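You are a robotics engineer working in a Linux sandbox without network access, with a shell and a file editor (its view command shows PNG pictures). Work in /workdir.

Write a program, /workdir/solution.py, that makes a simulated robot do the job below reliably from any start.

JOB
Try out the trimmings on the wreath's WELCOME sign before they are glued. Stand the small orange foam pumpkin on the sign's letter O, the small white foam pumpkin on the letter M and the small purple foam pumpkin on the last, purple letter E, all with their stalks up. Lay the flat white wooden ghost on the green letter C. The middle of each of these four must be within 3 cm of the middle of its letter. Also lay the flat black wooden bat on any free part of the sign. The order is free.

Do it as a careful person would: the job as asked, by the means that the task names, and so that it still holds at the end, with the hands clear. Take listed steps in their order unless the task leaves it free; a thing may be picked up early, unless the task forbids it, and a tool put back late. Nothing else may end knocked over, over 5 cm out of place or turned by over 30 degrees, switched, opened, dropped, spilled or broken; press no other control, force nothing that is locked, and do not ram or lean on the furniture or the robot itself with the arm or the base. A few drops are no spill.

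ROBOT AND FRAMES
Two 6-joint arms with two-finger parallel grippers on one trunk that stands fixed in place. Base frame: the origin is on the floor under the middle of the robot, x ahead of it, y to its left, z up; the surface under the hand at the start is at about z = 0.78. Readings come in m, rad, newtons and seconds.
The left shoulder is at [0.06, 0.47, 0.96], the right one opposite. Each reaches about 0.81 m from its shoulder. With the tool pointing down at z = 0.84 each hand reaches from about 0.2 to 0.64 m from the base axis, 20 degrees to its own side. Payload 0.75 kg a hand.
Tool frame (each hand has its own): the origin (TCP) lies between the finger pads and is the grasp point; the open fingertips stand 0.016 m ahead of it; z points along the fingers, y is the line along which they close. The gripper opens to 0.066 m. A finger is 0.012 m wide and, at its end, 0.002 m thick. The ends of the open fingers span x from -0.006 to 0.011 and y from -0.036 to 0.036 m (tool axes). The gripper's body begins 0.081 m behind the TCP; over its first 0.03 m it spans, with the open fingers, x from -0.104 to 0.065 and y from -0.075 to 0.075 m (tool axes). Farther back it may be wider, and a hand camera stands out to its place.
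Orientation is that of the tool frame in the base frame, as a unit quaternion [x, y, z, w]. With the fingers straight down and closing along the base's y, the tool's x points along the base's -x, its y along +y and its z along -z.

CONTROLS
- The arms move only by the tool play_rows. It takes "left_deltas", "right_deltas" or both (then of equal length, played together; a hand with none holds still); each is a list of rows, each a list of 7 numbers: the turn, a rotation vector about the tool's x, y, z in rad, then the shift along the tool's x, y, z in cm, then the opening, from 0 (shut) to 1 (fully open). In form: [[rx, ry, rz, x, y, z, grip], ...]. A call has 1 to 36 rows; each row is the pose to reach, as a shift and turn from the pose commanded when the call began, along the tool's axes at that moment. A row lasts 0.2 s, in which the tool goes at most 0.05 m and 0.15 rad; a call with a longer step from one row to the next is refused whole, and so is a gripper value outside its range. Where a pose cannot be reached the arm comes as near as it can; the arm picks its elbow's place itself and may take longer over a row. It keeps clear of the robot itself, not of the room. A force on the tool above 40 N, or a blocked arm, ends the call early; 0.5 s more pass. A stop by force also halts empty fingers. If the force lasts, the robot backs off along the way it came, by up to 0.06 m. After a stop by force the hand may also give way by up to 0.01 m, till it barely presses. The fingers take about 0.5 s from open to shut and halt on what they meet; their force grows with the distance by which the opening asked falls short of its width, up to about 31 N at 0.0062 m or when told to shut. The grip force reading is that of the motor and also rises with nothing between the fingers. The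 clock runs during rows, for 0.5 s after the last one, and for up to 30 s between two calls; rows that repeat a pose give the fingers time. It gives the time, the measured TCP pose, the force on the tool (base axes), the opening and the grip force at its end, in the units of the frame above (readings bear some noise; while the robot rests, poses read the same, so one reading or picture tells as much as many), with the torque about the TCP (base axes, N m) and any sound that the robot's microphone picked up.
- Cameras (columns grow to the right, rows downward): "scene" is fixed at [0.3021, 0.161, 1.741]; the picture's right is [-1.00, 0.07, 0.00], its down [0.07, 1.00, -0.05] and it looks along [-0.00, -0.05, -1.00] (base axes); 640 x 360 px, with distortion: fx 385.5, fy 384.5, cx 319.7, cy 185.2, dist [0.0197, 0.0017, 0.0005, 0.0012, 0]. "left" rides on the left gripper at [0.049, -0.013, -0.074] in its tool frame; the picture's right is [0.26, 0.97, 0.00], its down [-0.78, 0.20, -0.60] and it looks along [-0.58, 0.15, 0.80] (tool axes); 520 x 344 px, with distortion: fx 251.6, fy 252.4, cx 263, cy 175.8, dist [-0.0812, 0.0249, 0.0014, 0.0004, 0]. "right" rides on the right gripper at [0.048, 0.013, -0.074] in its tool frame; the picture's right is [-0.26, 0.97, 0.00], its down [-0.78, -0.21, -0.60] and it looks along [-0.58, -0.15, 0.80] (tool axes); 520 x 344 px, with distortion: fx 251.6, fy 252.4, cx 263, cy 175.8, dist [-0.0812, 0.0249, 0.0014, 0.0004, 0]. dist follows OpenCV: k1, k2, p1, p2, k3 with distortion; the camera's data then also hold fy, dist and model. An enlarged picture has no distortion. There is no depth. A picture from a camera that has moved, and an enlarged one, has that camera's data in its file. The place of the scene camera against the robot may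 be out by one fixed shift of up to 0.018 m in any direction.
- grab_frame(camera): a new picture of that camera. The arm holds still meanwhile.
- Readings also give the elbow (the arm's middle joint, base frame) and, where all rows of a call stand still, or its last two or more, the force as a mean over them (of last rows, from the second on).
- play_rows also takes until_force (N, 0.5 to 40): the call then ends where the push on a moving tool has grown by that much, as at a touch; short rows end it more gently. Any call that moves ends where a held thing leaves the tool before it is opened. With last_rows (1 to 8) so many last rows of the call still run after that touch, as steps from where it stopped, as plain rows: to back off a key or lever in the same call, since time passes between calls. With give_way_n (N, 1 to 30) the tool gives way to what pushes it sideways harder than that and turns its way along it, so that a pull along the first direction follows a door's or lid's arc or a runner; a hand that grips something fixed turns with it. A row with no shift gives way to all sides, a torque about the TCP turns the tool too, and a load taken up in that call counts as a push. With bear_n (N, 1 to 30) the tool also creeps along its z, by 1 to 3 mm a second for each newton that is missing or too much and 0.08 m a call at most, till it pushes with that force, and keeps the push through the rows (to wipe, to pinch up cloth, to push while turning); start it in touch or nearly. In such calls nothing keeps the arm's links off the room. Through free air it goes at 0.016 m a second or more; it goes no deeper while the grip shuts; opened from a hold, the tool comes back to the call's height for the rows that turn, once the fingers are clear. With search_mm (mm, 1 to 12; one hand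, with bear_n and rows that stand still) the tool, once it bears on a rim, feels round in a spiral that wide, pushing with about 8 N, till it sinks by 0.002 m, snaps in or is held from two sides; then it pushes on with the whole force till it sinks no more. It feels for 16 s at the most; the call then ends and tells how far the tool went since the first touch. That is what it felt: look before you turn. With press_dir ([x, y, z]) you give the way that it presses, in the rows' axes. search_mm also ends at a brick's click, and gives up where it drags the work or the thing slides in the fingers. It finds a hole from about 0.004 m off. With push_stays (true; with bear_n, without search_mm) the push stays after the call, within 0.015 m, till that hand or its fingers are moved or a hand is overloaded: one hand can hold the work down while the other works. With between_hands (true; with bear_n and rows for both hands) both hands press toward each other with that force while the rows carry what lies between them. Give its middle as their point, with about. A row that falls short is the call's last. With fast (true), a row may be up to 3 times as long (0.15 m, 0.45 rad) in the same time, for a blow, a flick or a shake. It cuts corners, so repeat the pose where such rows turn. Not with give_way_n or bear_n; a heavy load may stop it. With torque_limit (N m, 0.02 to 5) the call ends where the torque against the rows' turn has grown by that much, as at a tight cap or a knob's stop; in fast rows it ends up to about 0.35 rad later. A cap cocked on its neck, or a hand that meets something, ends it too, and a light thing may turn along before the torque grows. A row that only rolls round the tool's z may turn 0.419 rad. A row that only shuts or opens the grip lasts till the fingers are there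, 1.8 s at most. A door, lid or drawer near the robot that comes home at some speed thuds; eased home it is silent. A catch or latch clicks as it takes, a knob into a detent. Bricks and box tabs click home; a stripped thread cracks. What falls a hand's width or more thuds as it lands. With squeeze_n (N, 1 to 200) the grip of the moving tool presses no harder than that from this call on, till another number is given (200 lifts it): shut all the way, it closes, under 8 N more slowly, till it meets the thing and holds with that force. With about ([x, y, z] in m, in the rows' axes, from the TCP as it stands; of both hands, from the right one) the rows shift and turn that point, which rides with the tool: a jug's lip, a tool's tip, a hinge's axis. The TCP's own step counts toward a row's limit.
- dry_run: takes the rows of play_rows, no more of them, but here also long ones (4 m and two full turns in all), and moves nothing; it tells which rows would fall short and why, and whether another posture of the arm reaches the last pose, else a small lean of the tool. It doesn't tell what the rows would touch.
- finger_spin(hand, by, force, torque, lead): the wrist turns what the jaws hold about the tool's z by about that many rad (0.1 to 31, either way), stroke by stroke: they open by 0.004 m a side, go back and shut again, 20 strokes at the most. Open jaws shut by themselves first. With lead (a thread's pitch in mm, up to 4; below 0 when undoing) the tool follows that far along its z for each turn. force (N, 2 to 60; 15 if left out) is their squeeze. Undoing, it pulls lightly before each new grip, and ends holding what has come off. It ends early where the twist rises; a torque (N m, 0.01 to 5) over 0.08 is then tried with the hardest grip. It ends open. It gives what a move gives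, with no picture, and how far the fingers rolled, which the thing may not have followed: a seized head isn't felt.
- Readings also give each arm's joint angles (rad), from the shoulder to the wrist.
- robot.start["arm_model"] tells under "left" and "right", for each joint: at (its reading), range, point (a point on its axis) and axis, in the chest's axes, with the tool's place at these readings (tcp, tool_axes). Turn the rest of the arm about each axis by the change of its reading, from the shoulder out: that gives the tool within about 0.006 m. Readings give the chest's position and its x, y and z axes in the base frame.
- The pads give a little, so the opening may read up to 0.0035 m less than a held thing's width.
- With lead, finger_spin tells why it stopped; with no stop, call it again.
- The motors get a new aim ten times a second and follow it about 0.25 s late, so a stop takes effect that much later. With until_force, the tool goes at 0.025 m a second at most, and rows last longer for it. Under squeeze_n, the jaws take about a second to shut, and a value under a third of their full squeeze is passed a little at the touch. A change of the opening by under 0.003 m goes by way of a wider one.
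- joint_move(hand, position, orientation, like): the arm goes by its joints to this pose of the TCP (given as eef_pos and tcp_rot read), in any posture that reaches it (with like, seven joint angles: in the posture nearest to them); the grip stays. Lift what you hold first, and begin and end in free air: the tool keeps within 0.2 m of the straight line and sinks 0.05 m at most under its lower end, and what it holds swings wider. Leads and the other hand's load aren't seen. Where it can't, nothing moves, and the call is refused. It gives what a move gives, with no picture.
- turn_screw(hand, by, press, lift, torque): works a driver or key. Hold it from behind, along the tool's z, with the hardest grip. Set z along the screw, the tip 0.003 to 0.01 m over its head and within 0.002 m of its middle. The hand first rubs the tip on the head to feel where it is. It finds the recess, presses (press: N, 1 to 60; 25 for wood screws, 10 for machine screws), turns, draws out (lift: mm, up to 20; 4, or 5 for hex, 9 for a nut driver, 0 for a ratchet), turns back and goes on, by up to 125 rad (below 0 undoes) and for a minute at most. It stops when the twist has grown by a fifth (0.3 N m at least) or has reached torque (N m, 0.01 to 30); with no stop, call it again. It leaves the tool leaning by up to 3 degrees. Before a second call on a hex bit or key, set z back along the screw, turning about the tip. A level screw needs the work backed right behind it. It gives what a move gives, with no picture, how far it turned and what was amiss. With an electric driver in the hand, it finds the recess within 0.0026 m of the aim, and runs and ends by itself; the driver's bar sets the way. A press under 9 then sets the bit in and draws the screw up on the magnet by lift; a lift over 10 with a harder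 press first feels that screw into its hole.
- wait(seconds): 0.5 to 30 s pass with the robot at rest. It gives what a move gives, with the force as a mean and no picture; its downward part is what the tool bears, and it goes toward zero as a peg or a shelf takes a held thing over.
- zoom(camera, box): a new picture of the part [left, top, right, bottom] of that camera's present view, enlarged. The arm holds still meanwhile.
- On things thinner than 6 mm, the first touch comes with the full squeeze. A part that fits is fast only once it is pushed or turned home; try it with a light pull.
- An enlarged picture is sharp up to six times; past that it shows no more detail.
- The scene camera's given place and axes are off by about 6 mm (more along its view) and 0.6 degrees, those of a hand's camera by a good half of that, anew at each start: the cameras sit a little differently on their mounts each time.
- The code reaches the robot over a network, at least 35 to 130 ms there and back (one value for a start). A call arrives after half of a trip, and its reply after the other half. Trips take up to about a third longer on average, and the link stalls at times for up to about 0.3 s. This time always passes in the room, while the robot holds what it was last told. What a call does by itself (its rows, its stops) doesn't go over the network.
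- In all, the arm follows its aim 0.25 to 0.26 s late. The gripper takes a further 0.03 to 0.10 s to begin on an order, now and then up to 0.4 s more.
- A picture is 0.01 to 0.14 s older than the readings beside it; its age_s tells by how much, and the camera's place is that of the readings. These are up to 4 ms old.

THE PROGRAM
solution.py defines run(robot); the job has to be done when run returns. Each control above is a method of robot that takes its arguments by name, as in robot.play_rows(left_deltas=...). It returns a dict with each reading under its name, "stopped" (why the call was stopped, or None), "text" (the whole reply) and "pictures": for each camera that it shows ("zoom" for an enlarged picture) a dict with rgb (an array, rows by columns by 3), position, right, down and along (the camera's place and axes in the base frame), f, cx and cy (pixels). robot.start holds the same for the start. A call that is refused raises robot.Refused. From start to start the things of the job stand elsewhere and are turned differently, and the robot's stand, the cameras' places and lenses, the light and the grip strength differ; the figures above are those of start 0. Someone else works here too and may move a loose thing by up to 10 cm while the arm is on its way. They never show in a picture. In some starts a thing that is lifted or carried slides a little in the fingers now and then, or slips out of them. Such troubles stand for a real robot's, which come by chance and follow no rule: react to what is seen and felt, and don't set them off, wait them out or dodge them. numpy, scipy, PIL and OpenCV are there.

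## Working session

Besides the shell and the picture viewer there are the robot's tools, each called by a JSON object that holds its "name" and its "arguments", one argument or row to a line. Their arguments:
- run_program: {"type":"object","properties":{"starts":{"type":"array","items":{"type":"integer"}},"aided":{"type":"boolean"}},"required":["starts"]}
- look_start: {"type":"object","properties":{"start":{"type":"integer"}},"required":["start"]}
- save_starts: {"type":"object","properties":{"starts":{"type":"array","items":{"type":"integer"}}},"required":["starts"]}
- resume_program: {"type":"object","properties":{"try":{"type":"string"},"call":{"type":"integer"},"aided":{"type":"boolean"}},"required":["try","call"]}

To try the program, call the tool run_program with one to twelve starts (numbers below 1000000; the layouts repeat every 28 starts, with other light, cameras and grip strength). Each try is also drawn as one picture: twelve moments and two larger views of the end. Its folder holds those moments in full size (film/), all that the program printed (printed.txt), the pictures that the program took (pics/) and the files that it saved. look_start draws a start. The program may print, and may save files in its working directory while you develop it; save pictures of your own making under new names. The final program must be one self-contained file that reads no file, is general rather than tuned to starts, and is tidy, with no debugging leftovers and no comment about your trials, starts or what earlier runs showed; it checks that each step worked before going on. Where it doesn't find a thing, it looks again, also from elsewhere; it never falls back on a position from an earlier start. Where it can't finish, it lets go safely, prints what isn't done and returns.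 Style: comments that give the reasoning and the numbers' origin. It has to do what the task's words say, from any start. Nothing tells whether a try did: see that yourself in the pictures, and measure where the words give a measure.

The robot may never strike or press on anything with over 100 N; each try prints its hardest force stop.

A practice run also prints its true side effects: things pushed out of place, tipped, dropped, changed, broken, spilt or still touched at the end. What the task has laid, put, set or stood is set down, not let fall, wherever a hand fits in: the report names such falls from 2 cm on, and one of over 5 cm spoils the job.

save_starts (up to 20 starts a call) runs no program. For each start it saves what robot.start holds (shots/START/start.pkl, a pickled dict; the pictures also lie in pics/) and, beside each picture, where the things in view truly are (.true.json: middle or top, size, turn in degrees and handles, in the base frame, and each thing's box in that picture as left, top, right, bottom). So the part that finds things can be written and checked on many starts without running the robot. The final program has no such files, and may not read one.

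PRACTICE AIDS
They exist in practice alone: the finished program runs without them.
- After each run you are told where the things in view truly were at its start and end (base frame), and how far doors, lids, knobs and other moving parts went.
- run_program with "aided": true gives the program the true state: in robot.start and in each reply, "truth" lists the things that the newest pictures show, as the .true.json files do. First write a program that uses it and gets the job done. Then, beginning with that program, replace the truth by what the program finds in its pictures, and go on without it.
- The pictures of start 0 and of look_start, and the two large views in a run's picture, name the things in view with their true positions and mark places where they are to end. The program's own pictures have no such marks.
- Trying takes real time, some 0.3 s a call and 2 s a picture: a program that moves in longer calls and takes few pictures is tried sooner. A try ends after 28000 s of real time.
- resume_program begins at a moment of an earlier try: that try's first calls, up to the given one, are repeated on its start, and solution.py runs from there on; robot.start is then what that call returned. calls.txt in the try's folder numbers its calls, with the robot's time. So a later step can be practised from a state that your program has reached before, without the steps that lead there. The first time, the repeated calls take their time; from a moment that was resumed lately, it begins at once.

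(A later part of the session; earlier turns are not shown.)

View /workdir/runs/003_start3/pics/000_scene.png

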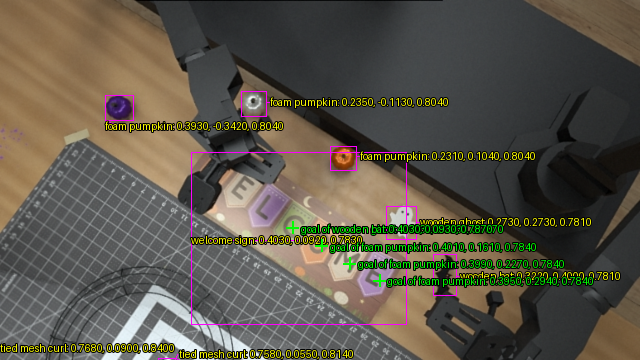

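```bash
cd /workdir; python3 -c "
import cv2,numpy as np
ims=[cv2.imread(f'shots/{i}/pics/000_{c}.png') for i in (1,3,5) for c in ('left','right')]
cv2.imwrite(f'm.png',np.vstack([np.hstack(ims[i:i+2]) for i in (0,2,4)]))
"
```

```text
(no output)
```

View /workdir/m.png

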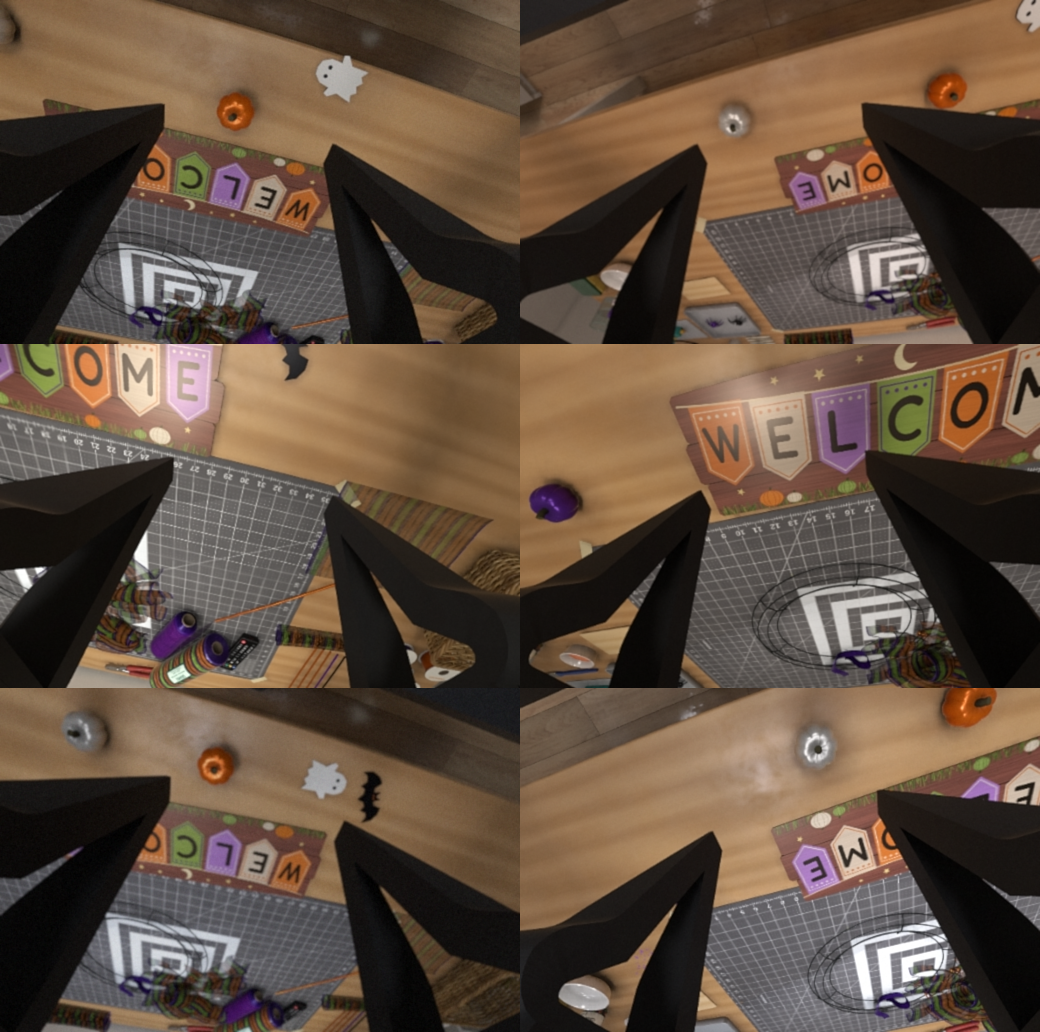

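```bash
cd /workdir; cat > solution.py <<'EOF'
import numpy as np, pickle, time
from scipy.spatial.transform import Rotation as Rot
DOWN=np.diag([-1.,1,-1])
def run(robot):
    log=[]
    st=dict(robot.start)
    cmd={h:[np.array(st[h+'_eef_pos']),DOWN.copy(),1.0] for h in ('left','right')}
    def rec(tag,r):
        log.append((tag,r)); st.update(r); return r
    def move(goals,show=False,**kw):
        n=1;D={}
        for h,(p,R,g) in goals.items():
            p0,R0,_=cmd[h]
            d=R0.T@(np.array(p)-p0); rv=Rot.from_matrix(R0.T@R).as_rotvec()
            n=max(n,int(np.ceil(np.linalg.norm(d)/0.035)),int(np.ceil(np.linalg.norm(rv)/0.14)))
            D[h]=(d,rv,g)
        a={h+'_deltas':[[*map(float,rv*min(1,k/n)),*map(float,100*d*min(1,k/n)),g] for k in range(1,n+2)] for h,(d,rv,g) in D.items()}
        t=time.time()
        r=rec('move',robot.play_rows(**a,**kw))
        for h,(p,R,g) in goals.items():
            cmd[h]=[np.array(p),R,g]
            e=Rot.from_matrix(Rot.from_quat(r[h+'_tcp_rot']).as_matrix()@R.T).as_rotvec(degrees=True)
            print(h,p,'err',np.round(1000*(r[h+'_eef_pos']-np.array(p)),1),e.round(1),'F',r[h+'_contact_force'],r['stopped'],list(r['pictures']),round(time.time()-t,1),r['clock'])
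        if show: print(r['text'])
    Y=lambda a:Rot.from_euler('z',a,degrees=True).as_matrix()@DOWN
    rec('start',robot.start)
    move({'left':([0.3,0.6,1.05],Y(0),1),'right':([0.3,-0.6,1.05],Y(0),1)},True)
    r=rec('scene',robot.grab_frame(camera='scene')); print(r['text'])
    c=r['pictures']['scene']
    def px(p):
        d=np.array(p)-c['position']; return c['cx']+c['f']*d@c['right']/(d@c['along']),c['cy']+c['f']*d@c['down']/(d@c['along'])
    for t in r['truth']['things'] if isinstance(r['truth'],dict) else r['truth']:
        if t['name'] in('wooden ghost','wooden bat','foam pumpkin','welcome sign'):
            u,v=px(t['centre']); w=130 if 'sign' in t['name'] else 35
            z=rec('zoom',robot.zoom(camera='scene',box=[int(u-w),max(0,int(v-w)),int(u+w),min(360,int(v+w))]))
            print(t['name'],{k:(v.shape if k=='rgb' else v) for k,v in z['pictures']['zoom'].items()},z['clock'])
    print(z['text'])
    for h,s in(('left',1),('right',-1)):
        for p,a,g in [([0.38,0.25*s,1.0],0,1),([0.4,0.1*s,0.95],0,1),([0.42,0.1*s,0.88],0,0.5),([0.45,0.1*s,0.86],40,0),([0.45,0.1*s,0.86],-40,1),([0.48,0.1*s,0.88],-90*s,1),([0.42,-0.05*s,0.88],0,1),([0.3,0.1*s,0.88],0,1),([0.3,0.3*s,0.88],-40*s,1)]:
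            move({h:(p,Y(a),g)})
            rec(h,robot.grab_frame(camera=h))
        print(robot.dry_run(**{h+'_deltas':[[0,0,0,-10,-50*s,0,1],[0,0,0,-20,-60*s,0,1]]}))
        move({h:([0.3,0.6*s,1.05],Y(0),1)})
    pickle.dump(log,open('log.pkl','wb'))
EOF
```

```text
(no output)
```

{"name": "run_program", "arguments": {
  "starts": [0],
  "aided": true
}}

```text
start 0: the program crashed; ended at 4 s after 3 calls; force stops 0; side effects: none; picture: runs/004_start0/film.png
truly, at the start (base frame, m): wooden ghost middle [0.328, 0.108, 0.781], turned -90.0 degrees; welcome sign middle [0.484, 0.06, 0.783], turned -90.0 degrees; wooden bat middle [0.467, 0.363, 0.781], turned -63.0 degrees; foam pumpkin middle [0.345, -0.144, 0.804], turned 114.0 degrees; sign face top [0.484, -0.062, 0.784], turned -91.0 degrees; foam pumpkin middle [0.277, -0.008, 0.804], turned 23.0 degrees; foam pumpkin middle [0.468, -0.216, 0.804], turned -108.0 degrees; tied mesh curl middle [0.777, 0.208, 0.824], its own corners [[0.758, 0.268, 0.803], [0.824, 0.181, 0.826], [0.809, 0.165, 0.824], [0.72, 0.222, 0.812]], 82% lying open; tied mesh curl middle [0.8, 0.144, 0.832], its own corners [[0.797, 0.171, 0.834], [0.831, 0.161, 0.832], [0.822, 0.135, 0.828], [0.771, 0.115, 0.819]], 100% lying open
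truly, at the end (base frame, m): wooden ghost middle [0.328, 0.108, 0.781], turned -90.0 degrees; welcome sign middle [0.484, 0.06, 0.783], turned -90.0 degrees; wooden bat middle [0.467, 0.363, 0.781], turned -63.0 degrees; foam pumpkin middle [0.345, -0.144, 0.804], turned 114.0 degrees; sign face top [0.484, -0.062, 0.784], turned -91.0 degrees; foam pumpkin middle [0.277, -0.008, 0.804], turned 23.0 degrees; foam pumpkin middle [0.468, -0.216, 0.804], turned -108.0 degrees; flat striped mesh piece middle [0.612, 0.65, 0.782], its own corners [[0.517, 0.777, 0.787], [0.517, 0.523, 0.79], [0.707, 0.523, 0.79], [0.708, 0.777, 0.787]], 100% lying open; small bowl middle [0.66, -0.68, 0.801], turned -90.0 degrees
left [0.3, 0.6, 1.05] err [-1.  -1.7  3.1] [-0.8 -0.1  0. ] F [-8.6, -5.9, -7.7] None [] 2.0 3.6
right [0.3, -0.6, 1.05] err [-2.5  1.2  1.5] [0.5 0.2 0. ] F [-9.5, 7.0, -8.8] None [] 2.0 3.6
clock: 3.6
left_eef_pos: [0.299, 0.5983, 1.0531]
left_tcp_rot: [0.0, 1.0, -0.007, 0.001]
left_contact_force: [-8.6, -5.9, -7.7]
left_wrist_torque: [0.18, -0.38, 0.02]
left_gripper_width: 0.066
left_finger_force: 0.1
left_joint angles: [-0.501, -0.286, 0.0, 1.897, 0.012, 1.536, -0.503]
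left_elbow: [0.0359, 0.4569, 1.2651]
right_eef_pos: [0.2975, -0.5988, 1.0515]
right_tcp_rot: [0.0, 1.0, 0.004, -0.002]
right_contact_force: [-9.5, 7.0, -8.8]
right_wrist_torque: [-0.27, -0.23, -0.03]
right_gripper_width: 0.066
right_finger_force: 0.1
right_joint angles: [-0.501, -0.288, 0.0, 1.904, 0.007, 1.534, -0.503]
right_elbow: [0.0349, -0.456, 1.2652]
left joints allow a turn about the tool's z of: [2.443, -3.491]
right joints allow a turn about the tool's z of: [3.491, -2.443]
chest position: [0.0001, -0.0001, 0.96]
chest axes: [[1.0, 0.0, 0.0], [0.0, 1.0, 0.0], [0.0, 0.0, 1.0]]
taken
Traceback (most recent call last):
  File "solution.py", line 36, in run
    print(t['name'],{k:(v.shape if k=='rgb' else v) for k,v in z['pictures']['zoom'].items()},z['clock'])
                                                                                              ~^^^^^^^^^
KeyError: 'clock'
```

```bash
cd /workdir; sed -i "s/,z\['clock'\])/)/" solution.py; ls -R runs/004_start0; cat runs/004_start0/calls.txt | cut -c1-300
```

```text
runs/004_start0:
calls.txt
film
film.png
pics
printed.txt
solution.py

runs/004_start0/film:
00_0s.png
01_0s.png
02_0s.png
03_4s.png
04_4s.png
05_4s.png
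06_4s.png
07_4s.png
08_4s.png
09_4s.png
10_4s.png
11_4s.png

runs/004_start0/pics:
000_left.json
000_left.png
000_right.json
000_right.png
000_scene.json
000_scene.png
002_scene.json
002_scene.png
003_zoom.json
003_zoom.png
1 3.6 s play_rows
2 3.6 s grab_frame
3 3.7 s zoom
```

{"name": "run_program", "arguments": {
  "starts": [0],
  "aided": true
}}

```text
start 0: the program ran to its end; ended at 49 s after 48 calls; force stops 0; side effects: none; picture: runs/005_start0/film.png
truly, at the start (base frame, m): wooden ghost middle [0.328, 0.108, 0.781], turned -90.0 degrees; welcome sign middle [0.484, 0.06, 0.783], turned -90.0 degrees; wooden bat middle [0.467, 0.363, 0.781], turned -63.0 degrees; foam pumpkin middle [0.345, -0.144, 0.804], turned 114.0 degrees; sign face top [0.484, -0.062, 0.784], turned -91.0 degrees; foam pumpkin middle [0.277, -0.008, 0.804], turned 23.0 degrees; foam pumpkin middle [0.468, -0.216, 0.804], turned -108.0 degrees; tied mesh curl middle [0.777, 0.208, 0.824], its own corners [[0.758, 0.268, 0.803], [0.824, 0.181, 0.826], [0.809, 0.165, 0.824], [0.72, 0.222, 0.812]], 82% lying open; tied mesh curl middle [0.8, 0.144, 0.832], its own corners [[0.797, 0.171, 0.834], [0.831, 0.161, 0.832], [0.822, 0.135, 0.828], [0.771, 0.115, 0.819]], 100% lying open
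truly, at the end (base frame, m): wooden ghost middle [0.328, 0.108, 0.781], turned -90.0 degrees; welcome sign middle [0.484, 0.06, 0.783], turned -90.0 degrees; wooden bat middle [0.467, 0.363, 0.781], turned -63.0 degrees; foam pumpkin middle [0.345, -0.144, 0.804], turned 114.0 degrees; sign face top [0.484, -0.062, 0.784], turned -91.0 degrees; foam pumpkin middle [0.277, -0.008, 0.804], turned 23.0 degrees; foam pumpkin middle [0.468, -0.216, 0.804], turned -108.0 degrees; pipe cleaner middle [0.811, 0.494, 0.784]; plywood plaque middle [0.8, -0.52, 0.783], turned -86.0 degrees; tied mesh curl middle [0.777, 0.208, 0.824], its own corners [[0.758, 0.268, 0.803], [0.824, 0.181, 0.826], [0.809, 0.165, 0.824], [0.72, 0.222, 0.812]], 82% lying open; tied mesh curl middle [0.813, 0.217, 0.834], its own corners [[0.816, 0.262, 0.806], [0.829, 0.171, 0.842], [0.825, 0.171, 0.844], [0.804, 0.26, 0.807]], 57% lying open; tied mesh curl middle [0.859, 0.219, 0.816], its own corners [[0.878, 0.275, 0.801], [0.851, 0.169, 0.824], [0.847, 0.169, 0.826], [0.867, 0.282, 0.782]], 57% lying open; tied mesh curl middle [0.8, 0.144, 0.832], its own corners [[0.797, 0.171, 0.834], [0.831, 0.161, 0.832], [0.822, 0.135, 0.828], [0.771, 0.115, 0.819]], 100% lying open; tied mesh curl middle [0.86, 0.158, 0.872], its own corners [[0.889, 0.176, 0.878], [0.878, 0.205, 0.872], [0.84, 0.135, 0.852], [0.855, 0.111, 0.871]], 90% lying open; tied mesh curl middle [0.857, 0.169, 0.808], its own corners [[0.869, 0.222, 0.786], [0.867, 0.121, 0.812], [0.848, 0.121, 0.814], [0.84, 0.217, 0.797]], 65% lying open; tied mesh curl middle [0.815, 0.12, 0.871], its own corners [[0.781, 0.108, 0.878], [0.821, 0.159, 0.853], [0.838, 0.146, 0.862], [0.803, 0.095, 0.887]], 32% lying open
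711, 0.607, 0.783], [0.711, 0.607, 0.783], [0.91, 0.38, 0.785]], 'top_z': 0.785}, {'name': 'tied mesh curl', 'centre': [0.777, 0.208, 0.824], 'corners': [[0.827, 0.182, 0.833], [0.758, 0.268, 0.803], [0.72, 0.222, 0.812], [0.809, 0.164, 0.823]], 'top_z': 0.836, 'own_corners': [[0.758, 0.268, 0.803], [0.824, 0.181, 0.826], [0.809, 0.165, 0.824], [0.72, 0.222, 0.812]], 'lies_open': 0.82}, {'name': 'tied mesh curl', 'centre': [0.813, 0.217, 0.834], 'corners': [[0.836, 0.173, 0.849], [0.829, 0.277, 0.818], [0.78, 0.258, 0.82], [0.818, 0.173, 0.851]], 'top_z': 0.854, 'own_corners': [[0.816, 0.262, 0.806], [0.829, 0.171, 0.842], [0.825, 0.171, 0.844], [0.804, 0.26, 0.807]], 'lies_open': 0.57}, {'name': 'plywood plaque', 'centre': [0.8, -0.52, 0.783], 'size': [0.15, 0.1, 0.006], 'yaw': -86.0, 'tilt': 0, 'foot_top_z': [0.78, 0.786]}, {'name': 'flat striped mesh piece', 'centre': [0.612, 0.65, 0.782], 'corners': [[0.707, 0.523, 0.79], [0.708, 0.777, 0.787], [0.517, 0.777, 0.787], [0.517, 0.523, 0.79]], 'top_z': 0.79, 'own_corners': [[0.517, 0.777, 0.787], [0.517, 0.523, 0.79], [0.707, 0.523, 0.79], [0.708, 0.777, 0.787]], 'lies_open': 1.0}, {'name': 'tied mesh curl', 'centre': [0.859, 0.219, 0.816], 'corners': [[0.905, 0.271, 0.812], [0.854, 0.278, 0.783], [0.835, 0.168, 0.828], [0.862, 0.168, 0.83]], 'top_z': 0.837, 'own_corners': [[0.878, 0.275, 0.801], [0.851, 0.169, 0.824], [0.847, 0.169, 0.826], [0.867, 0.282, 0.782]], 'lies_open': 0.57}, {'name': 'tied mesh curl', 'centre': [0.8, 0.144, 0.832], 'corners': [[0.822, 0.135, 0.83], [0.831, 0.161, 0.832], [0.769, 0.149, 0.835], [0.771, 0.114, 0.823]], 'top_z': 0.837, 'own_corners': [[0.797, 0.171, 0.834], [0.831, 0.161, 0.832], [0.822, 0.135, 0.828], [0.771, 0.115, 0.819]], 'lies_open': 1.0}, {'name': 'tied mesh curl', 'centre':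 [0.86, 0.158, 0.872], 'corners': [[0.89, 0.176, 0.879], [0.874, 0.204, 0.87], [0.844, 0.122, 0.858], [0.856, 0.109, 0.872]], 'top_z': 0.881, 'own_corners': [[0.889, 0.176, 0.878], [0.878, 0.205, 0.872], [0.84, 0.135, 0.852], [0.855, 0.111, 0.871]], 'lies_open': 0.9}, {'name': 'tied mesh curl', 'centre': [0.857, 0.169, 0.808], 'corners': [[0.885, 0.122, 0.818], [0.893, 0.218, 0.793], [0.814, 0.207, 0.805], [0.83, 0.121, 0.82]], 'top_z': 0.828, 'own_corners': [[0.869, 0.222, 0.786], [0.867, 0.121, 0.812], [0.848, 0.121, 0.814], [0.84, 0.217, 0.797]], 'lies_open': 0.65}], 'pictures': {}}
right [0.3, -0.6, 1.05] err [ 339.5  208.  -142. ] [ 0.5  0.6 77.5] F [-13.5, -1.5, 0.1] None [] 0.8 49.1
```

```bash
cd /workdir; cut -c1-420 runs/005_start0/printed.txt | tail -n +23; ls runs/005_start0 runs/005_start0/pics | grep -v json | tr '\n' ' '; python3 -c "
import cv2,numpy as np,glob
fs=sorted(glob.glob('runs/005_start0/pics/*zoom.png'))
ims=[cv2.resize(cv2.imread(f),(440,440),interpolation=cv2.INTER_AREA) for f in fs]
cv2.imwrite(f'm.png',np.vstack([np.hstack(ims[i:i+3]) for i in (0,3)]))
fs=sorted(glob.glob('runs/005_start0/pics/*left.png'))[1:]
ims=[cv2.imread(f) for f in fs]
cv2.imwrite(f'm2.png',np.vstack([np.hstack(ims[i:i+3]) for i in (0,3,6)]))
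"
```

```text
chest axes: [[1.0, 0.0, 0.0], [0.0, 1.0, 0.0], [0.0, 0.0, 1.0]]
taken
wooden ghost {'position': array([0.3021, 0.161 , 1.741 ]), 'right': array([-0.9977,  0.0675,  0.    ]), 'down': array([ 0.0674,  0.9966, -0.0476]), 'along': array([-0.0032, -0.0475, -0.9989]), 'f': 1969.2, 'cx': 384.9, 'cy': 190.5, 'age_s': 0.062, 'rgb': (358, 640, 3)}
welcome sign {'position': array([0.3021, 0.161 , 1.741 ]), 'right': array([-0.9977,  0.0675,  0.    ]), 'down': array([ 0.0674,  0.9966, -0.0476]), 'along': array([-0.0032, -0.0475, -0.9989]), 'f': 531.4, 'cx': 423.7, 'cy': 202.8, 'age_s': 0.085, 'rgb': (358, 640, 3)}
wooden bat {'position': array([0.3021, 0.161 , 1.741 ]), 'right': array([-0.9977,  0.0675,  0.    ]), 'down': array([ 0.0674,  0.9966, -0.0476]), 'along': array([-0.0032, -0.0475, -0.9989]), 'f': 1976.2, 'cx': 635.7, 'cy': -358.1, 'age_s': 0.099, 'rgb': (358, 640, 3)}
foam pumpkin {'position': array([0.3021, 0.161 , 1.741 ]), 'right': array([-0.9977,  0.0675,  0.    ]), 'down': array([ 0.0674,  0.9966, -0.0476]), 'along': array([-0.0032, -0.0475, -0.9989]), 'f': 1976.2, 'cx': 456.8, 'cy': 713.7, 'age_s': 0.112, 'rgb': (358, 640, 3)}
foam pumpkin {'position': array([0.3021, 0.161 , 1.741 ]), 'right': array([-0.9977,  0.0675,  0.    ]), 'down': array([ 0.0674,  0.9966, -0.0476]), 'along': array([-0.0032, -0.0475, -0.9989]), 'f': 1971.5, 'cx': 292.9, 'cy': 446.5, 'age_s': 0.069, 'rgb': (358, 640, 3)}
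foam pumpkin {'position': array([0.3021, 0.161 , 1.741 ]), 'right': array([-0.9977,  0.0675,  0.    ]), 'down': array([ 0.0674,  0.9966, -0.0476]), 'along': array([-0.0032, -0.0475, -0.9989]), 'f': 1978.6, 'cx': 718.1, 'cy': 847.2, 'age_s': 0.082, 'rgb': (358, 640, 3)}
5.13 times; it has an f, cx and cy of its own
left [0.38, 0.25, 1.0] err [-0.2  2.7  3.4] [-0.1  0.1 -0.1] F [-12.3, 8.7, -5.1] None [] 2.1 7.2
left [0.4, 0.1, 0.95] err [-0.2  2.3  4. ] [ 0.   0.  -0.1] F [-15.7, 17.2, -5.1] None [] 1.4 9.0
left [0.42, 0.1, 0.88] err [ 0.2 -1.1  7.9] [-0.1 -0.1 -0.1] F [1.5, -3.7, 5.1] None [] 1.0 10.5
left [0.45, 0.1, 0.86] err [-1.3  0.6  3.7] [ 0.5  0.3 -0.4] F [-16.4, 15.6, -0.7] None [] 1.3 12.3
left [0.45, 0.1, 0.86] err [ 0.  -0.6  2.3] [ 0.2 -0.1  0.2] F [2.0, -2.1, 2.9] None [] 3.5 16.1
left [0.48, 0.1, 0.88] err [-1.9 -0.5  1.9] [ 0.5  0.3 -0. ] F [-22.8, 18.9, -3.1] None [] 1.9 18.4
left [0.42, -0.05, 0.88] err [30.5 72.5  5.5] [ -0.1  -0.5 -43.8] F [1.7, -1.7, 3.0] None [] 1.5 20.4
left [0.3, 0.1, 0.88] err [162.  114.2 -13.9] [  0.4   2.1 -43.7] F [18.8, -12.3, -2.7] None [] 1.9 22.7
left [0.3, 0.3, 0.88] err [301.   57.6   3. ] [ -0.3   0.3 -43.4] F [-27.6, 4.3, -2.8] None [] 1.7 24.8
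{'stopped': None, 'text': 'every row is in reach', 'every row is in reach': '', 'truth': [{'name': 'wooden ghost', 'centre': [0.328, 0.108, 0.781], 'size': [0.056, 0.064, 0.003], 'yaw': -90.0, 'tilt': 0, 'foot_top_z': [0.78, 0.783]}, {'name': 'welcome sign', 'centre': [0.484, 0.06, 0.783], 'size': [0.477, 0.151, 0.003], 'yaw': -90.0, 'tilt': 1, 'foot_top_z': [0.78, 0.785]}, {'name': 'wooden bat', 'centre': [0.467, 0.
left [0.3, 0.6, 1.05] err [ 338.9 -202.4 -139.7] [ -0.7   0.5 -76.5] F [-15.6, 2.1, -0.9] None [] 0.8 25.9
right [0.38, -0.25, 1.0] err [-2.7 -4.4  5.4] [-0.1  0.3  0. ] F [-12.7, -9.6, -6.1] None [] 2.5 28.9
right [0.4, -0.1, 0.95] err [-0.9 -2.7  0.6] [-0.3  0.2 -0.1] F [-15.3, -16.5, -5.9] None [] 1.2 30.8
right [0.42, -0.1, 0.88] err [-0.2  1.4  6.5] [0.  0.1 0. ] F [3.0, 3.1, 4.6] None [] 1.2 32.2
right [0.45, -0.1, 0.86] err [-2.9 -1.   1.9] [-0.3  0.6 -0.1] F [-18.1, -16.5, -1.9] None [] 1.6 34.1
right [0.45, -0.1, 0.86] err [-1.2 -0.1  1.9] [-0.4  0.5  0.4] F [-6.8, -6.1, 0.7] None [] 2.0 37.0
right [0.48, -0.1, 0.88] err [-1.8  0.8  2.4] [-0.6  0.7  0.2] F [-8.0, -6.9, 1.4] None [] 3.2 41.4
right [0.42, 0.05, 0.88] err [ 29.3 -76.1   2.6] [-0.1  0.4 44.2] F [-16.0, -18.7, -0.9] None [] 1.9 43.5
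right [0.3, -0.1, 0.88] err [ 162.  -115.1  -10.3] [-0.4  2.  43.9] F [17.7, 12.3, -1.6] None [] 1.9 45.7
right [0.3, -0.3, 0.88] err [ 3.023e+02 -5.710e+01 -1.000e-01] [ 0.5  0.7 43.8] F [-28.1, -5.1, -2.4] None [] 1.4 47.8
{'stopped': None, 'text': 'every row is in reach', 'every row is in reach': '', 'truth': [{'name': 'wooden ghost', 'centre': [0.328, 0.108, 0.781], 'size': [0.056, 0.064, 0.003], 'yaw': -90.0, 'tilt': 0, 'foot_top_z': [0.78, 0.783]}, {'name': 'welcome sign', 'centre': [0.484, 0.06, 0.783], 'size': [0.477, 0.151, 0.003], 'yaw': -90.0, 'tilt': 1, 'foot_top_z': [0.78, 0.785]}, {'name': 'wooden bat', 'centre': [0.467, 0.
right [0.3, -0.6, 1.05] err [ 339.5  208.  -142. ] [ 0.5  0.6 77.5] F [-13.5, -1.5, 0.1] None [] 0.8 49.1
runs/005_start0: calls.txt film film.png log.pkl pics printed.txt solution.py  runs/005_start0/pics: 000_left.png 000_right.png 000_scene.png 002_scene.png 003_zoom.png 004_zoom.png 005_zoom.png 006_zoom.png 007_zoom.png 008_zoom.png 010_left.png 013_left.png 015_left.png 017_left.png 020_left.png 022_left.png 024_left.png 027_left.png 029_left.png 034_right.png 036_right.png 038_right.png 041_right.png 043_right.png 046_right.png 048_right.png 050_right.png 053_right.png 
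```

View /workdir/m.png

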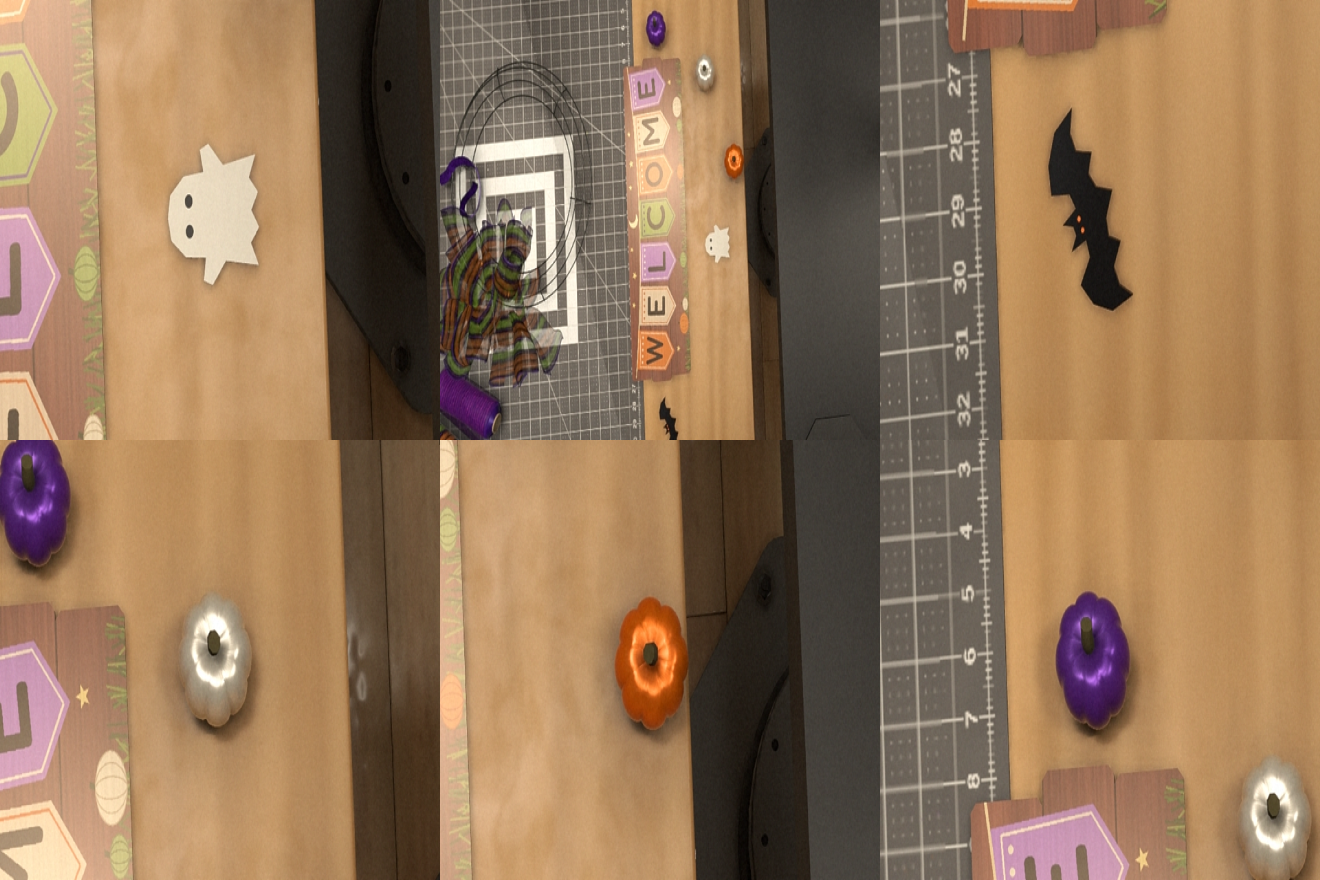

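View /workdir/m2.png

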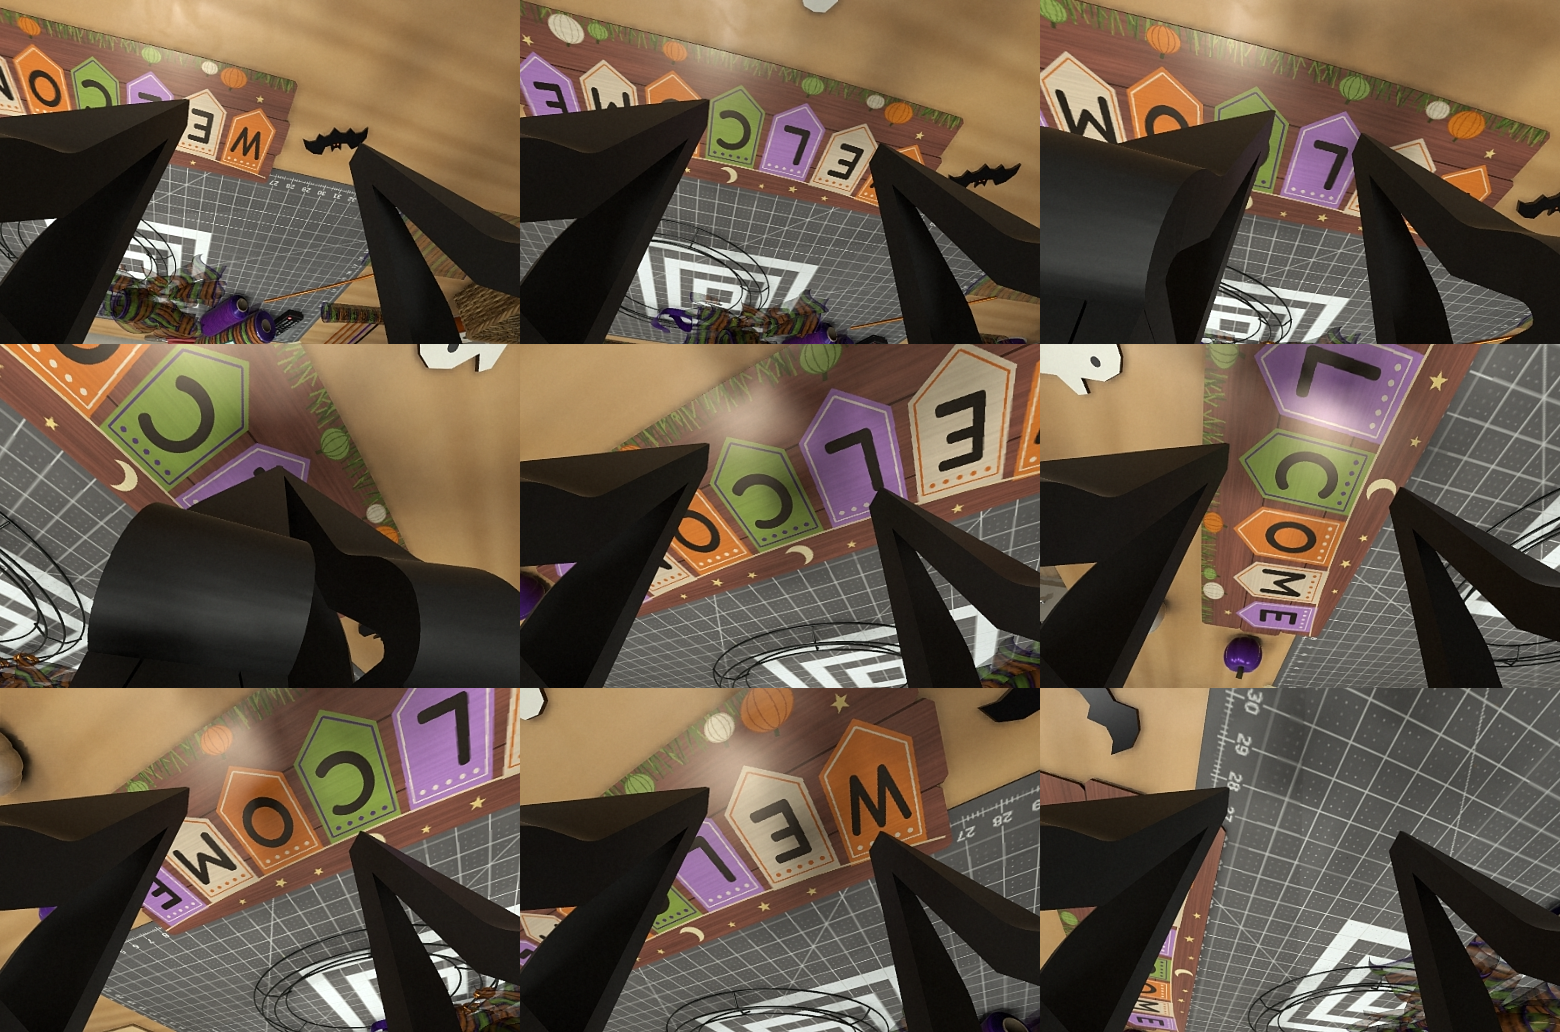

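```bash
cd /workdir; python3 -c "
import pickle
L=pickle.load(open('runs/005_start0/log.pkl','rb'))
M=[r for t,r in L if t=='move']
for i in (6,7,8,10):
    print(i,[l for l in M[i]['text'].split('\n') if not l.startswith(('right','chest'))])
print([k for k in M[7]])
"; cat runs/005_start0/calls.txt | sed -n 18,30p
```

```text
6 ['clock: 18.4', 'left_eef_pos: [0.4781, 0.0995, 0.8819]', 'left_tcp_rot: [0.707, 0.707, 0.001, -0.005]', 'left_contact_force: [-22.8, 18.9, -3.1]', 'left_wrist_torque: [-0.25, -0.35, 0.03]', 'left_gripper_width: 0.066', 'left_finger_force: 0.1', 'left_joint angles: [0.726, 0.836, 0.0, 0.852, -0.003, 1.464, -0.845]', 'left_elbow: [0.2557, 0.296, 1.117]', "left joints allow a turn about the tool's z of: [2.094, -3.84]"]
7 ['clock: 20.4', 'left_eef_pos: [0.4505, 0.0225, 0.8855]', 'left_tcp_rot: [0.373, 0.928, -0.001, 0.004]', 'left_contact_force: [1.7, -1.7, 3.0]', 'left_wrist_torque: [0.07, 0.1, -0.06]', 'left_gripper_width: 0.066', 'left_finger_force: 0.0', 'left_joint angles: [0.853, 1.127, 0.0, 0.276, -0.002, 1.731, 0.089]', 'left_elbow: [0.2549, 0.2458, 1.0349]', 'left hand out of reach, approached as far as the arm can: row 7 (row 7: the arm is stretched; short by 0.012 m and 0.105 rad)', "left joints allow a turn about the tool's z of: [3.142, -2.967]"]
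8 ['clock: 22.7', 'left_eef_pos: [0.462, 0.2142, 0.8661]', 'left_tcp_rot: [0.372, 0.928, 0.003, -0.018]', 'left_contact_force: [18.8, -12.3, -2.7]', 'left_wrist_torque: [0.29, 0.32, 0.01]', 'left_gripper_width: 0.066', 'left_finger_force: 0.1', 'left_joint angles: [0.567, 0.552, 0.0, 1.424, 0.0, 1.203, -0.195]', 'left_elbow: [0.2361, 0.3579, 1.184]', "left joints allow a turn about the tool's z of: [2.793, -3.142]"]
10 ['clock: 25.9', 'left_eef_pos: [0.6389, 0.3976, 0.9103]', 'left_tcp_rot: [0.619, 0.785, -0.006, -0.004]', 'left_contact_force: [-15.6, 2.1, -0.9]', 'left_wrist_torque: [-0.1, -0.06, -0.06]', 'left_gripper_width: 0.066', 'left_finger_force: 0.0', 'left_joint angles: [0.122, 1.077, 0.0, 0.293, 0.003, 1.785, -1.213]', 'left_elbow: [0.35, 0.434, 1.0498]', 'left hand out of reach, approached as far as the arm can: row 2 (row 2: the arm is stretched; short by 0.007 m and 0.017 rad)', "left joints allow a turn about the tool's z of: [1.745, -4.189]"]
['stopped', 'text', 'clock', 'left_eef_pos', 'left_tcp_rot', 'left_contact_force', 'left_wrist_torque', 'left_gripper_width', 'left_finger_force', 'left_joint angles', 'left_elbow', 'left hand out of reach, approached as far as the arm can', 'right_eef_pos', 'right_tcp_rot', 'right_contact_force', 'right_wrist_torque', 'right_gripper_width', 'right_finger_force', 'right_joint angles', 'right_elbow', "left joints allow a turn about the tool's z of", 'chest position', 'chest axes', 'truth', 'pictures']
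18 16.1 s grab_frame
19 18.4 s play_rows
20 18.4 s grab_frame
21 20.4 s play_rows
22 20.5 s grab_frame
23 22.7 s play_rows
24 22.8 s grab_frame
25 24.8 s play_rows
26 24.8 s grab_frame
27 24.9 s dry_run
28 25.9 s play_rows
29 28.9 s play_rows
30 29.0 s grab_frame
```

```bash
mkdir -p /workdir/dev; cd /workdir; cat > dev/geo.py <<'EOF'
import numpy as np, cv2, pickle, json
from scipy.spatial.transform import Rotation as Rot
def K(p): return np.array([[p['f'],0,p['cx']],[0,p.get('fy',p['f']),p['cy']],[0,0,1.]])
def D(p): return np.array(p.get('dist',np.zeros(5)),float)
def RC(p): return Rot.from_matrix(np.array([p['right'],p['down'],p['along']]).T).as_matrix()
def proj(p,P,R=None,t=None):
    R=RC(p) if R is None else R; t=p['position'] if t is None else t
    c=(P-t)@R; z=np.maximum(c[...,2],1e-3); x=c[...,0]/z;y=c[...,1]/z
    k1,k2,p1,p2,k3=D(p); r=x*x+y*y; g=1+r*(k1+r*k2)
    k=K(p)
    return np.stack([k[0,0]*(x*g+2*p1*x*y+p2*(r+2*x*x))+k[0,2],k[1,1]*(y*g+p1*(r+2*y*y)+2*p2*x*y)+k[1,2]],-1)
def top(p,c,yaw,w,h,res,z):
    u,v=np.meshgrid((np.arange(w)-w/2)*res,-(np.arange(h)-h/2)*res)
    a=np.radians(yaw)
    P=np.stack([c[0]+u*np.cos(a)-v*np.sin(a),c[1]+u*np.sin(a)+v*np.cos(a),u*0+z],-1)
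    return cv2.remap(p['rgb'],proj(p,P).astype(np.float32),None,cv2.INTER_CUBIC)
def save(n,im): cv2.imwrite(n,np.ascontiguousarray(im[...,::-1]) if im.ndim==3 else im)
EOF
python3 -c "
import sys; sys.path.insert(0,'dev')
from geo import *
L=pickle.load(open('runs/005_start0/log.pkl','rb'))
Z=[r['pictures']['zoom'] for t,r in L if t=='zoom']
a=top(Z[0],[.328,.108],-90,600,500,.0002,.783); b=top(Z[2],[.467,.363],-63,600,500,.0002,.783)
for im,m in((a,cv2.cvtColor(a,cv2.COLOR_RGB2HSV)[...,1]<75),(b,b[...,0]<110)):
    cs,_=cv2.findContours(m.astype(np.uint8),cv2.RETR_EXTERNAL,cv2.CHAIN_APPROX_NONE)
    c=max(cs,key=cv2.contourArea); q=cv2.approxPolyDP(c,2.5,True)[:,0]
    mid=(c[:,0].max(0)+c[:,0].min(0))/2
    print(((q-mid)*[.2,-.2]).round(1).tolist(),(mid-[300,250])*.2)
    cv2.polylines(im,[q],True,(0,255,0),1)
save('m.png',np.hstack([a,b]))
"
```

```text
[[-7.9, 30.4], [-9.7, 29.0], [-15.9, 20.2], [-17.1, 6.6], [-25.9, 8.0], [-27.9, 1.8], [-19.3, -7.8], [-22.3, -30.4], [-13.1, -26.2], [-7.3, -32.0], [-0.5, -27.4], [6.7, -32.0], [12.7, -26.4], [21.3, -31.0], [19.1, -8.2], [27.9, 1.6], [26.5, 6.6], [25.3, 7.6], [18.1, 6.0], [17.1, 6.4], [16.1, 20.0], [8.9, 30.0], [0.3, 32.0]] [ 3.3 -7.2]
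[[39.9, 4.7], [32.3, 13.5], [29.9, 15.3], [20.1, 18.7], [13.7, 7.7], [7.5, 6.9], [5.9, 17.3], [1.7, 11.7], [-2.1, 11.9], [-5.9, 17.1], [-6.9, 8.7], [-7.5, 7.9], [-7.9, 8.3], [-7.1, 7.3], [-9.3, 6.9], [-13.5, 7.5], [-14.5, 8.3], [-20.5, 18.5], [-31.1, 14.5], [-39.9, 4.7], [-41.9, -10.5], [-41.3, -10.9], [-33.5, -5.1], [-26.1, -5.1], [-19.9, -13.7], [-13.1, -8.1], [-7.1, -9.9], [0.5, -18.7], [7.3, -9.9], [14.5, -8.3], [20.5, -13.5], [26.9, -4.7], [34.1, -4.7], [41.9, -10.3]] [ 6.5 -5.7]
```

View /workdir/m.png

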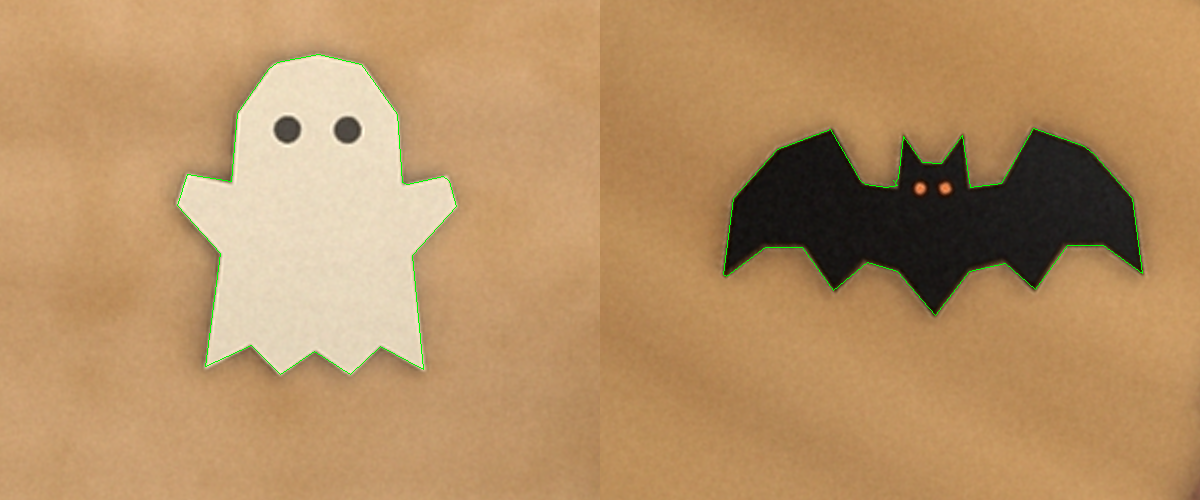

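```bash
cd /workdir; cat > solution.py <<'EOF'
import numpy as np, pickle, time
from scipy.spatial.transform import Rotation as Rot
DOWN=np.diag([-1.,1,-1])
def run(robot):
    log=[]
    st=dict(robot.start)
    cmd={h:[np.array(st[h+'_eef_pos']),DOWN.copy(),1.0] for h in ('left','right')}
    def rec(tag,r):
        st.update(r); log.append((tag,dict(st)));  return r
    def move(goals,**kw):
        n=1;D={}
        for h,(p,R,g) in goals.items():
            p0,R0,_=cmd[h]
            d=R0.T@(np.array(p)-p0); rv=Rot.from_matrix(R0.T@R).as_rotvec()
            n=max(n,int(np.ceil(np.linalg.norm(d)/0.035)),int(np.ceil(np.linalg.norm(rv)/0.14)))
            D[h]=(d,rv,g)
        a={h+'_deltas':[[*map(float,rv*min(1,k/n)),*map(float,100*d*min(1,k/n)),g] for k in range(1,n+2)] for h,(d,rv,g) in D.items()}
        r=rec('move',robot.play_rows(**a,**kw))
        for h,(p,R,g) in goals.items():
            cmd[h]=[np.array(p),R,g]
            Rm=Rot.from_quat(r[h+'_tcp_rot']).as_matrix()
            e=Rot.from_matrix(Rm@R.T).as_rotvec(degrees=True)
            print(h,np.round(p,3),'err',np.round(1000*(r[h+'_eef_pos']-np.array(p)),1),e.round(1),'F',r[h+'_contact_force'],r['stopped'],'reach' in r['text'],file=f)
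            if r['stopped'] or 'reach' in r['text']: cmd[h]=[np.array(r[h+'_eef_pos']),Rm,g]
    f=open('out.txt','w')
    Y=lambda a,l=0:Rot.from_euler('ZY',[a,-l],degrees=True).as_matrix()@DOWN
    rec('start',robot.start)
    park=lambda s:([0.22,0.70*s,1.02],Y(45*s),1)
    move({'left':([0.32,0.45,1.05],Y(0),1),'right':([0.32,-0.45,1.05],Y(0),1)})
    move({'left':park(1),'right':park(-1)})
    r=rec('scene',robot.grab_frame(camera='scene'))
    T=r['truth']
    c=r['pictures']['scene']
    def px(p):
        d=np.array(p)-c['position']; return c['cx']+c['f']*d@c['right']/(d@c['along']),c['cy']+c['f']*d@c['down']/(d@c['along']),c['f']/(d@c['along'])
    S=[t for t in T if t['name']=='welcome sign'][0]
    pts=[np.array(S['centre'])+[0,k,0] for k in(-.16,0,.16)]+[t['centre'] for t in T if t['name'] in('wooden ghost','wooden bat','foam pumpkin')]
    for p in pts:
        u,v,k=px(p); w=.13*k
        z=rec('zoom',robot.zoom(camera='scene',box=[max(0,int(u-w)),max(0,int(v-w)),min(640,int(u+w)),min(360,int(v+w))]))
    rng=np.random.default_rng(int(1e4*abs(st['right_eef_pos'][0]+S['centre'][1])))
    for h,s in(('left',1),('right',-1)):
        sh=np.array([.06,.47*s,.96])
        move({h:([0.36,0.4*s,1.0],Y(0),1)})
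        rec(h,robot.grab_frame(camera=h))
        k=0;a0=0
        while k<13:
            p=np.array([rng.uniform(.28,.55),s*rng.uniform(-.1,.3),rng.uniform(.885,.95)])
            rad=np.degrees(np.arctan2(p[1]-sh[1],p[0]-sh[0]))
            a=rad+rng.uniform(-90,90); l=rng.choice([0,15,25])
            R=Y(a,l)
            if np.linalg.norm(p-.2*R[:,2]-sh)>.585 or abs(a)>100 or abs(a-a0)>130: continue
            k+=1;a0=a
            move({h:(p,R,1)})
            rec(h,robot.grab_frame(camera=h))
        move({h:([0.36,0.4*s,1.0],Y(0),1)})
        if h=='left':
            for z in (.85,.82,.81,.805,.80,.796,.792,.788,.784,.78,.79,.8,.81,.85):
                move({h:([0.56,0.45,z],Y(0),1)})
                if z in(.82,.8,.788,.78): rec(h,robot.grab_frame(camera=h))
            for d in ([2,0],[4,0],[6,0],[4,0],[2,0],[0,0],[0,2],[0,4],[0,6],[0,4],[0,2],[0,0]):
                move({h:([0.56+d[0]/1000,0.45+d[1]/1000,.85],Y(0),1)})
            move({h:([0.36,0.4*s,1.0],Y(0),1)})
        move({h:park(s)})
    pickle.dump(log,open('log.pkl','wb'))
    f.close()
EOF
```

```text
(no output)
```

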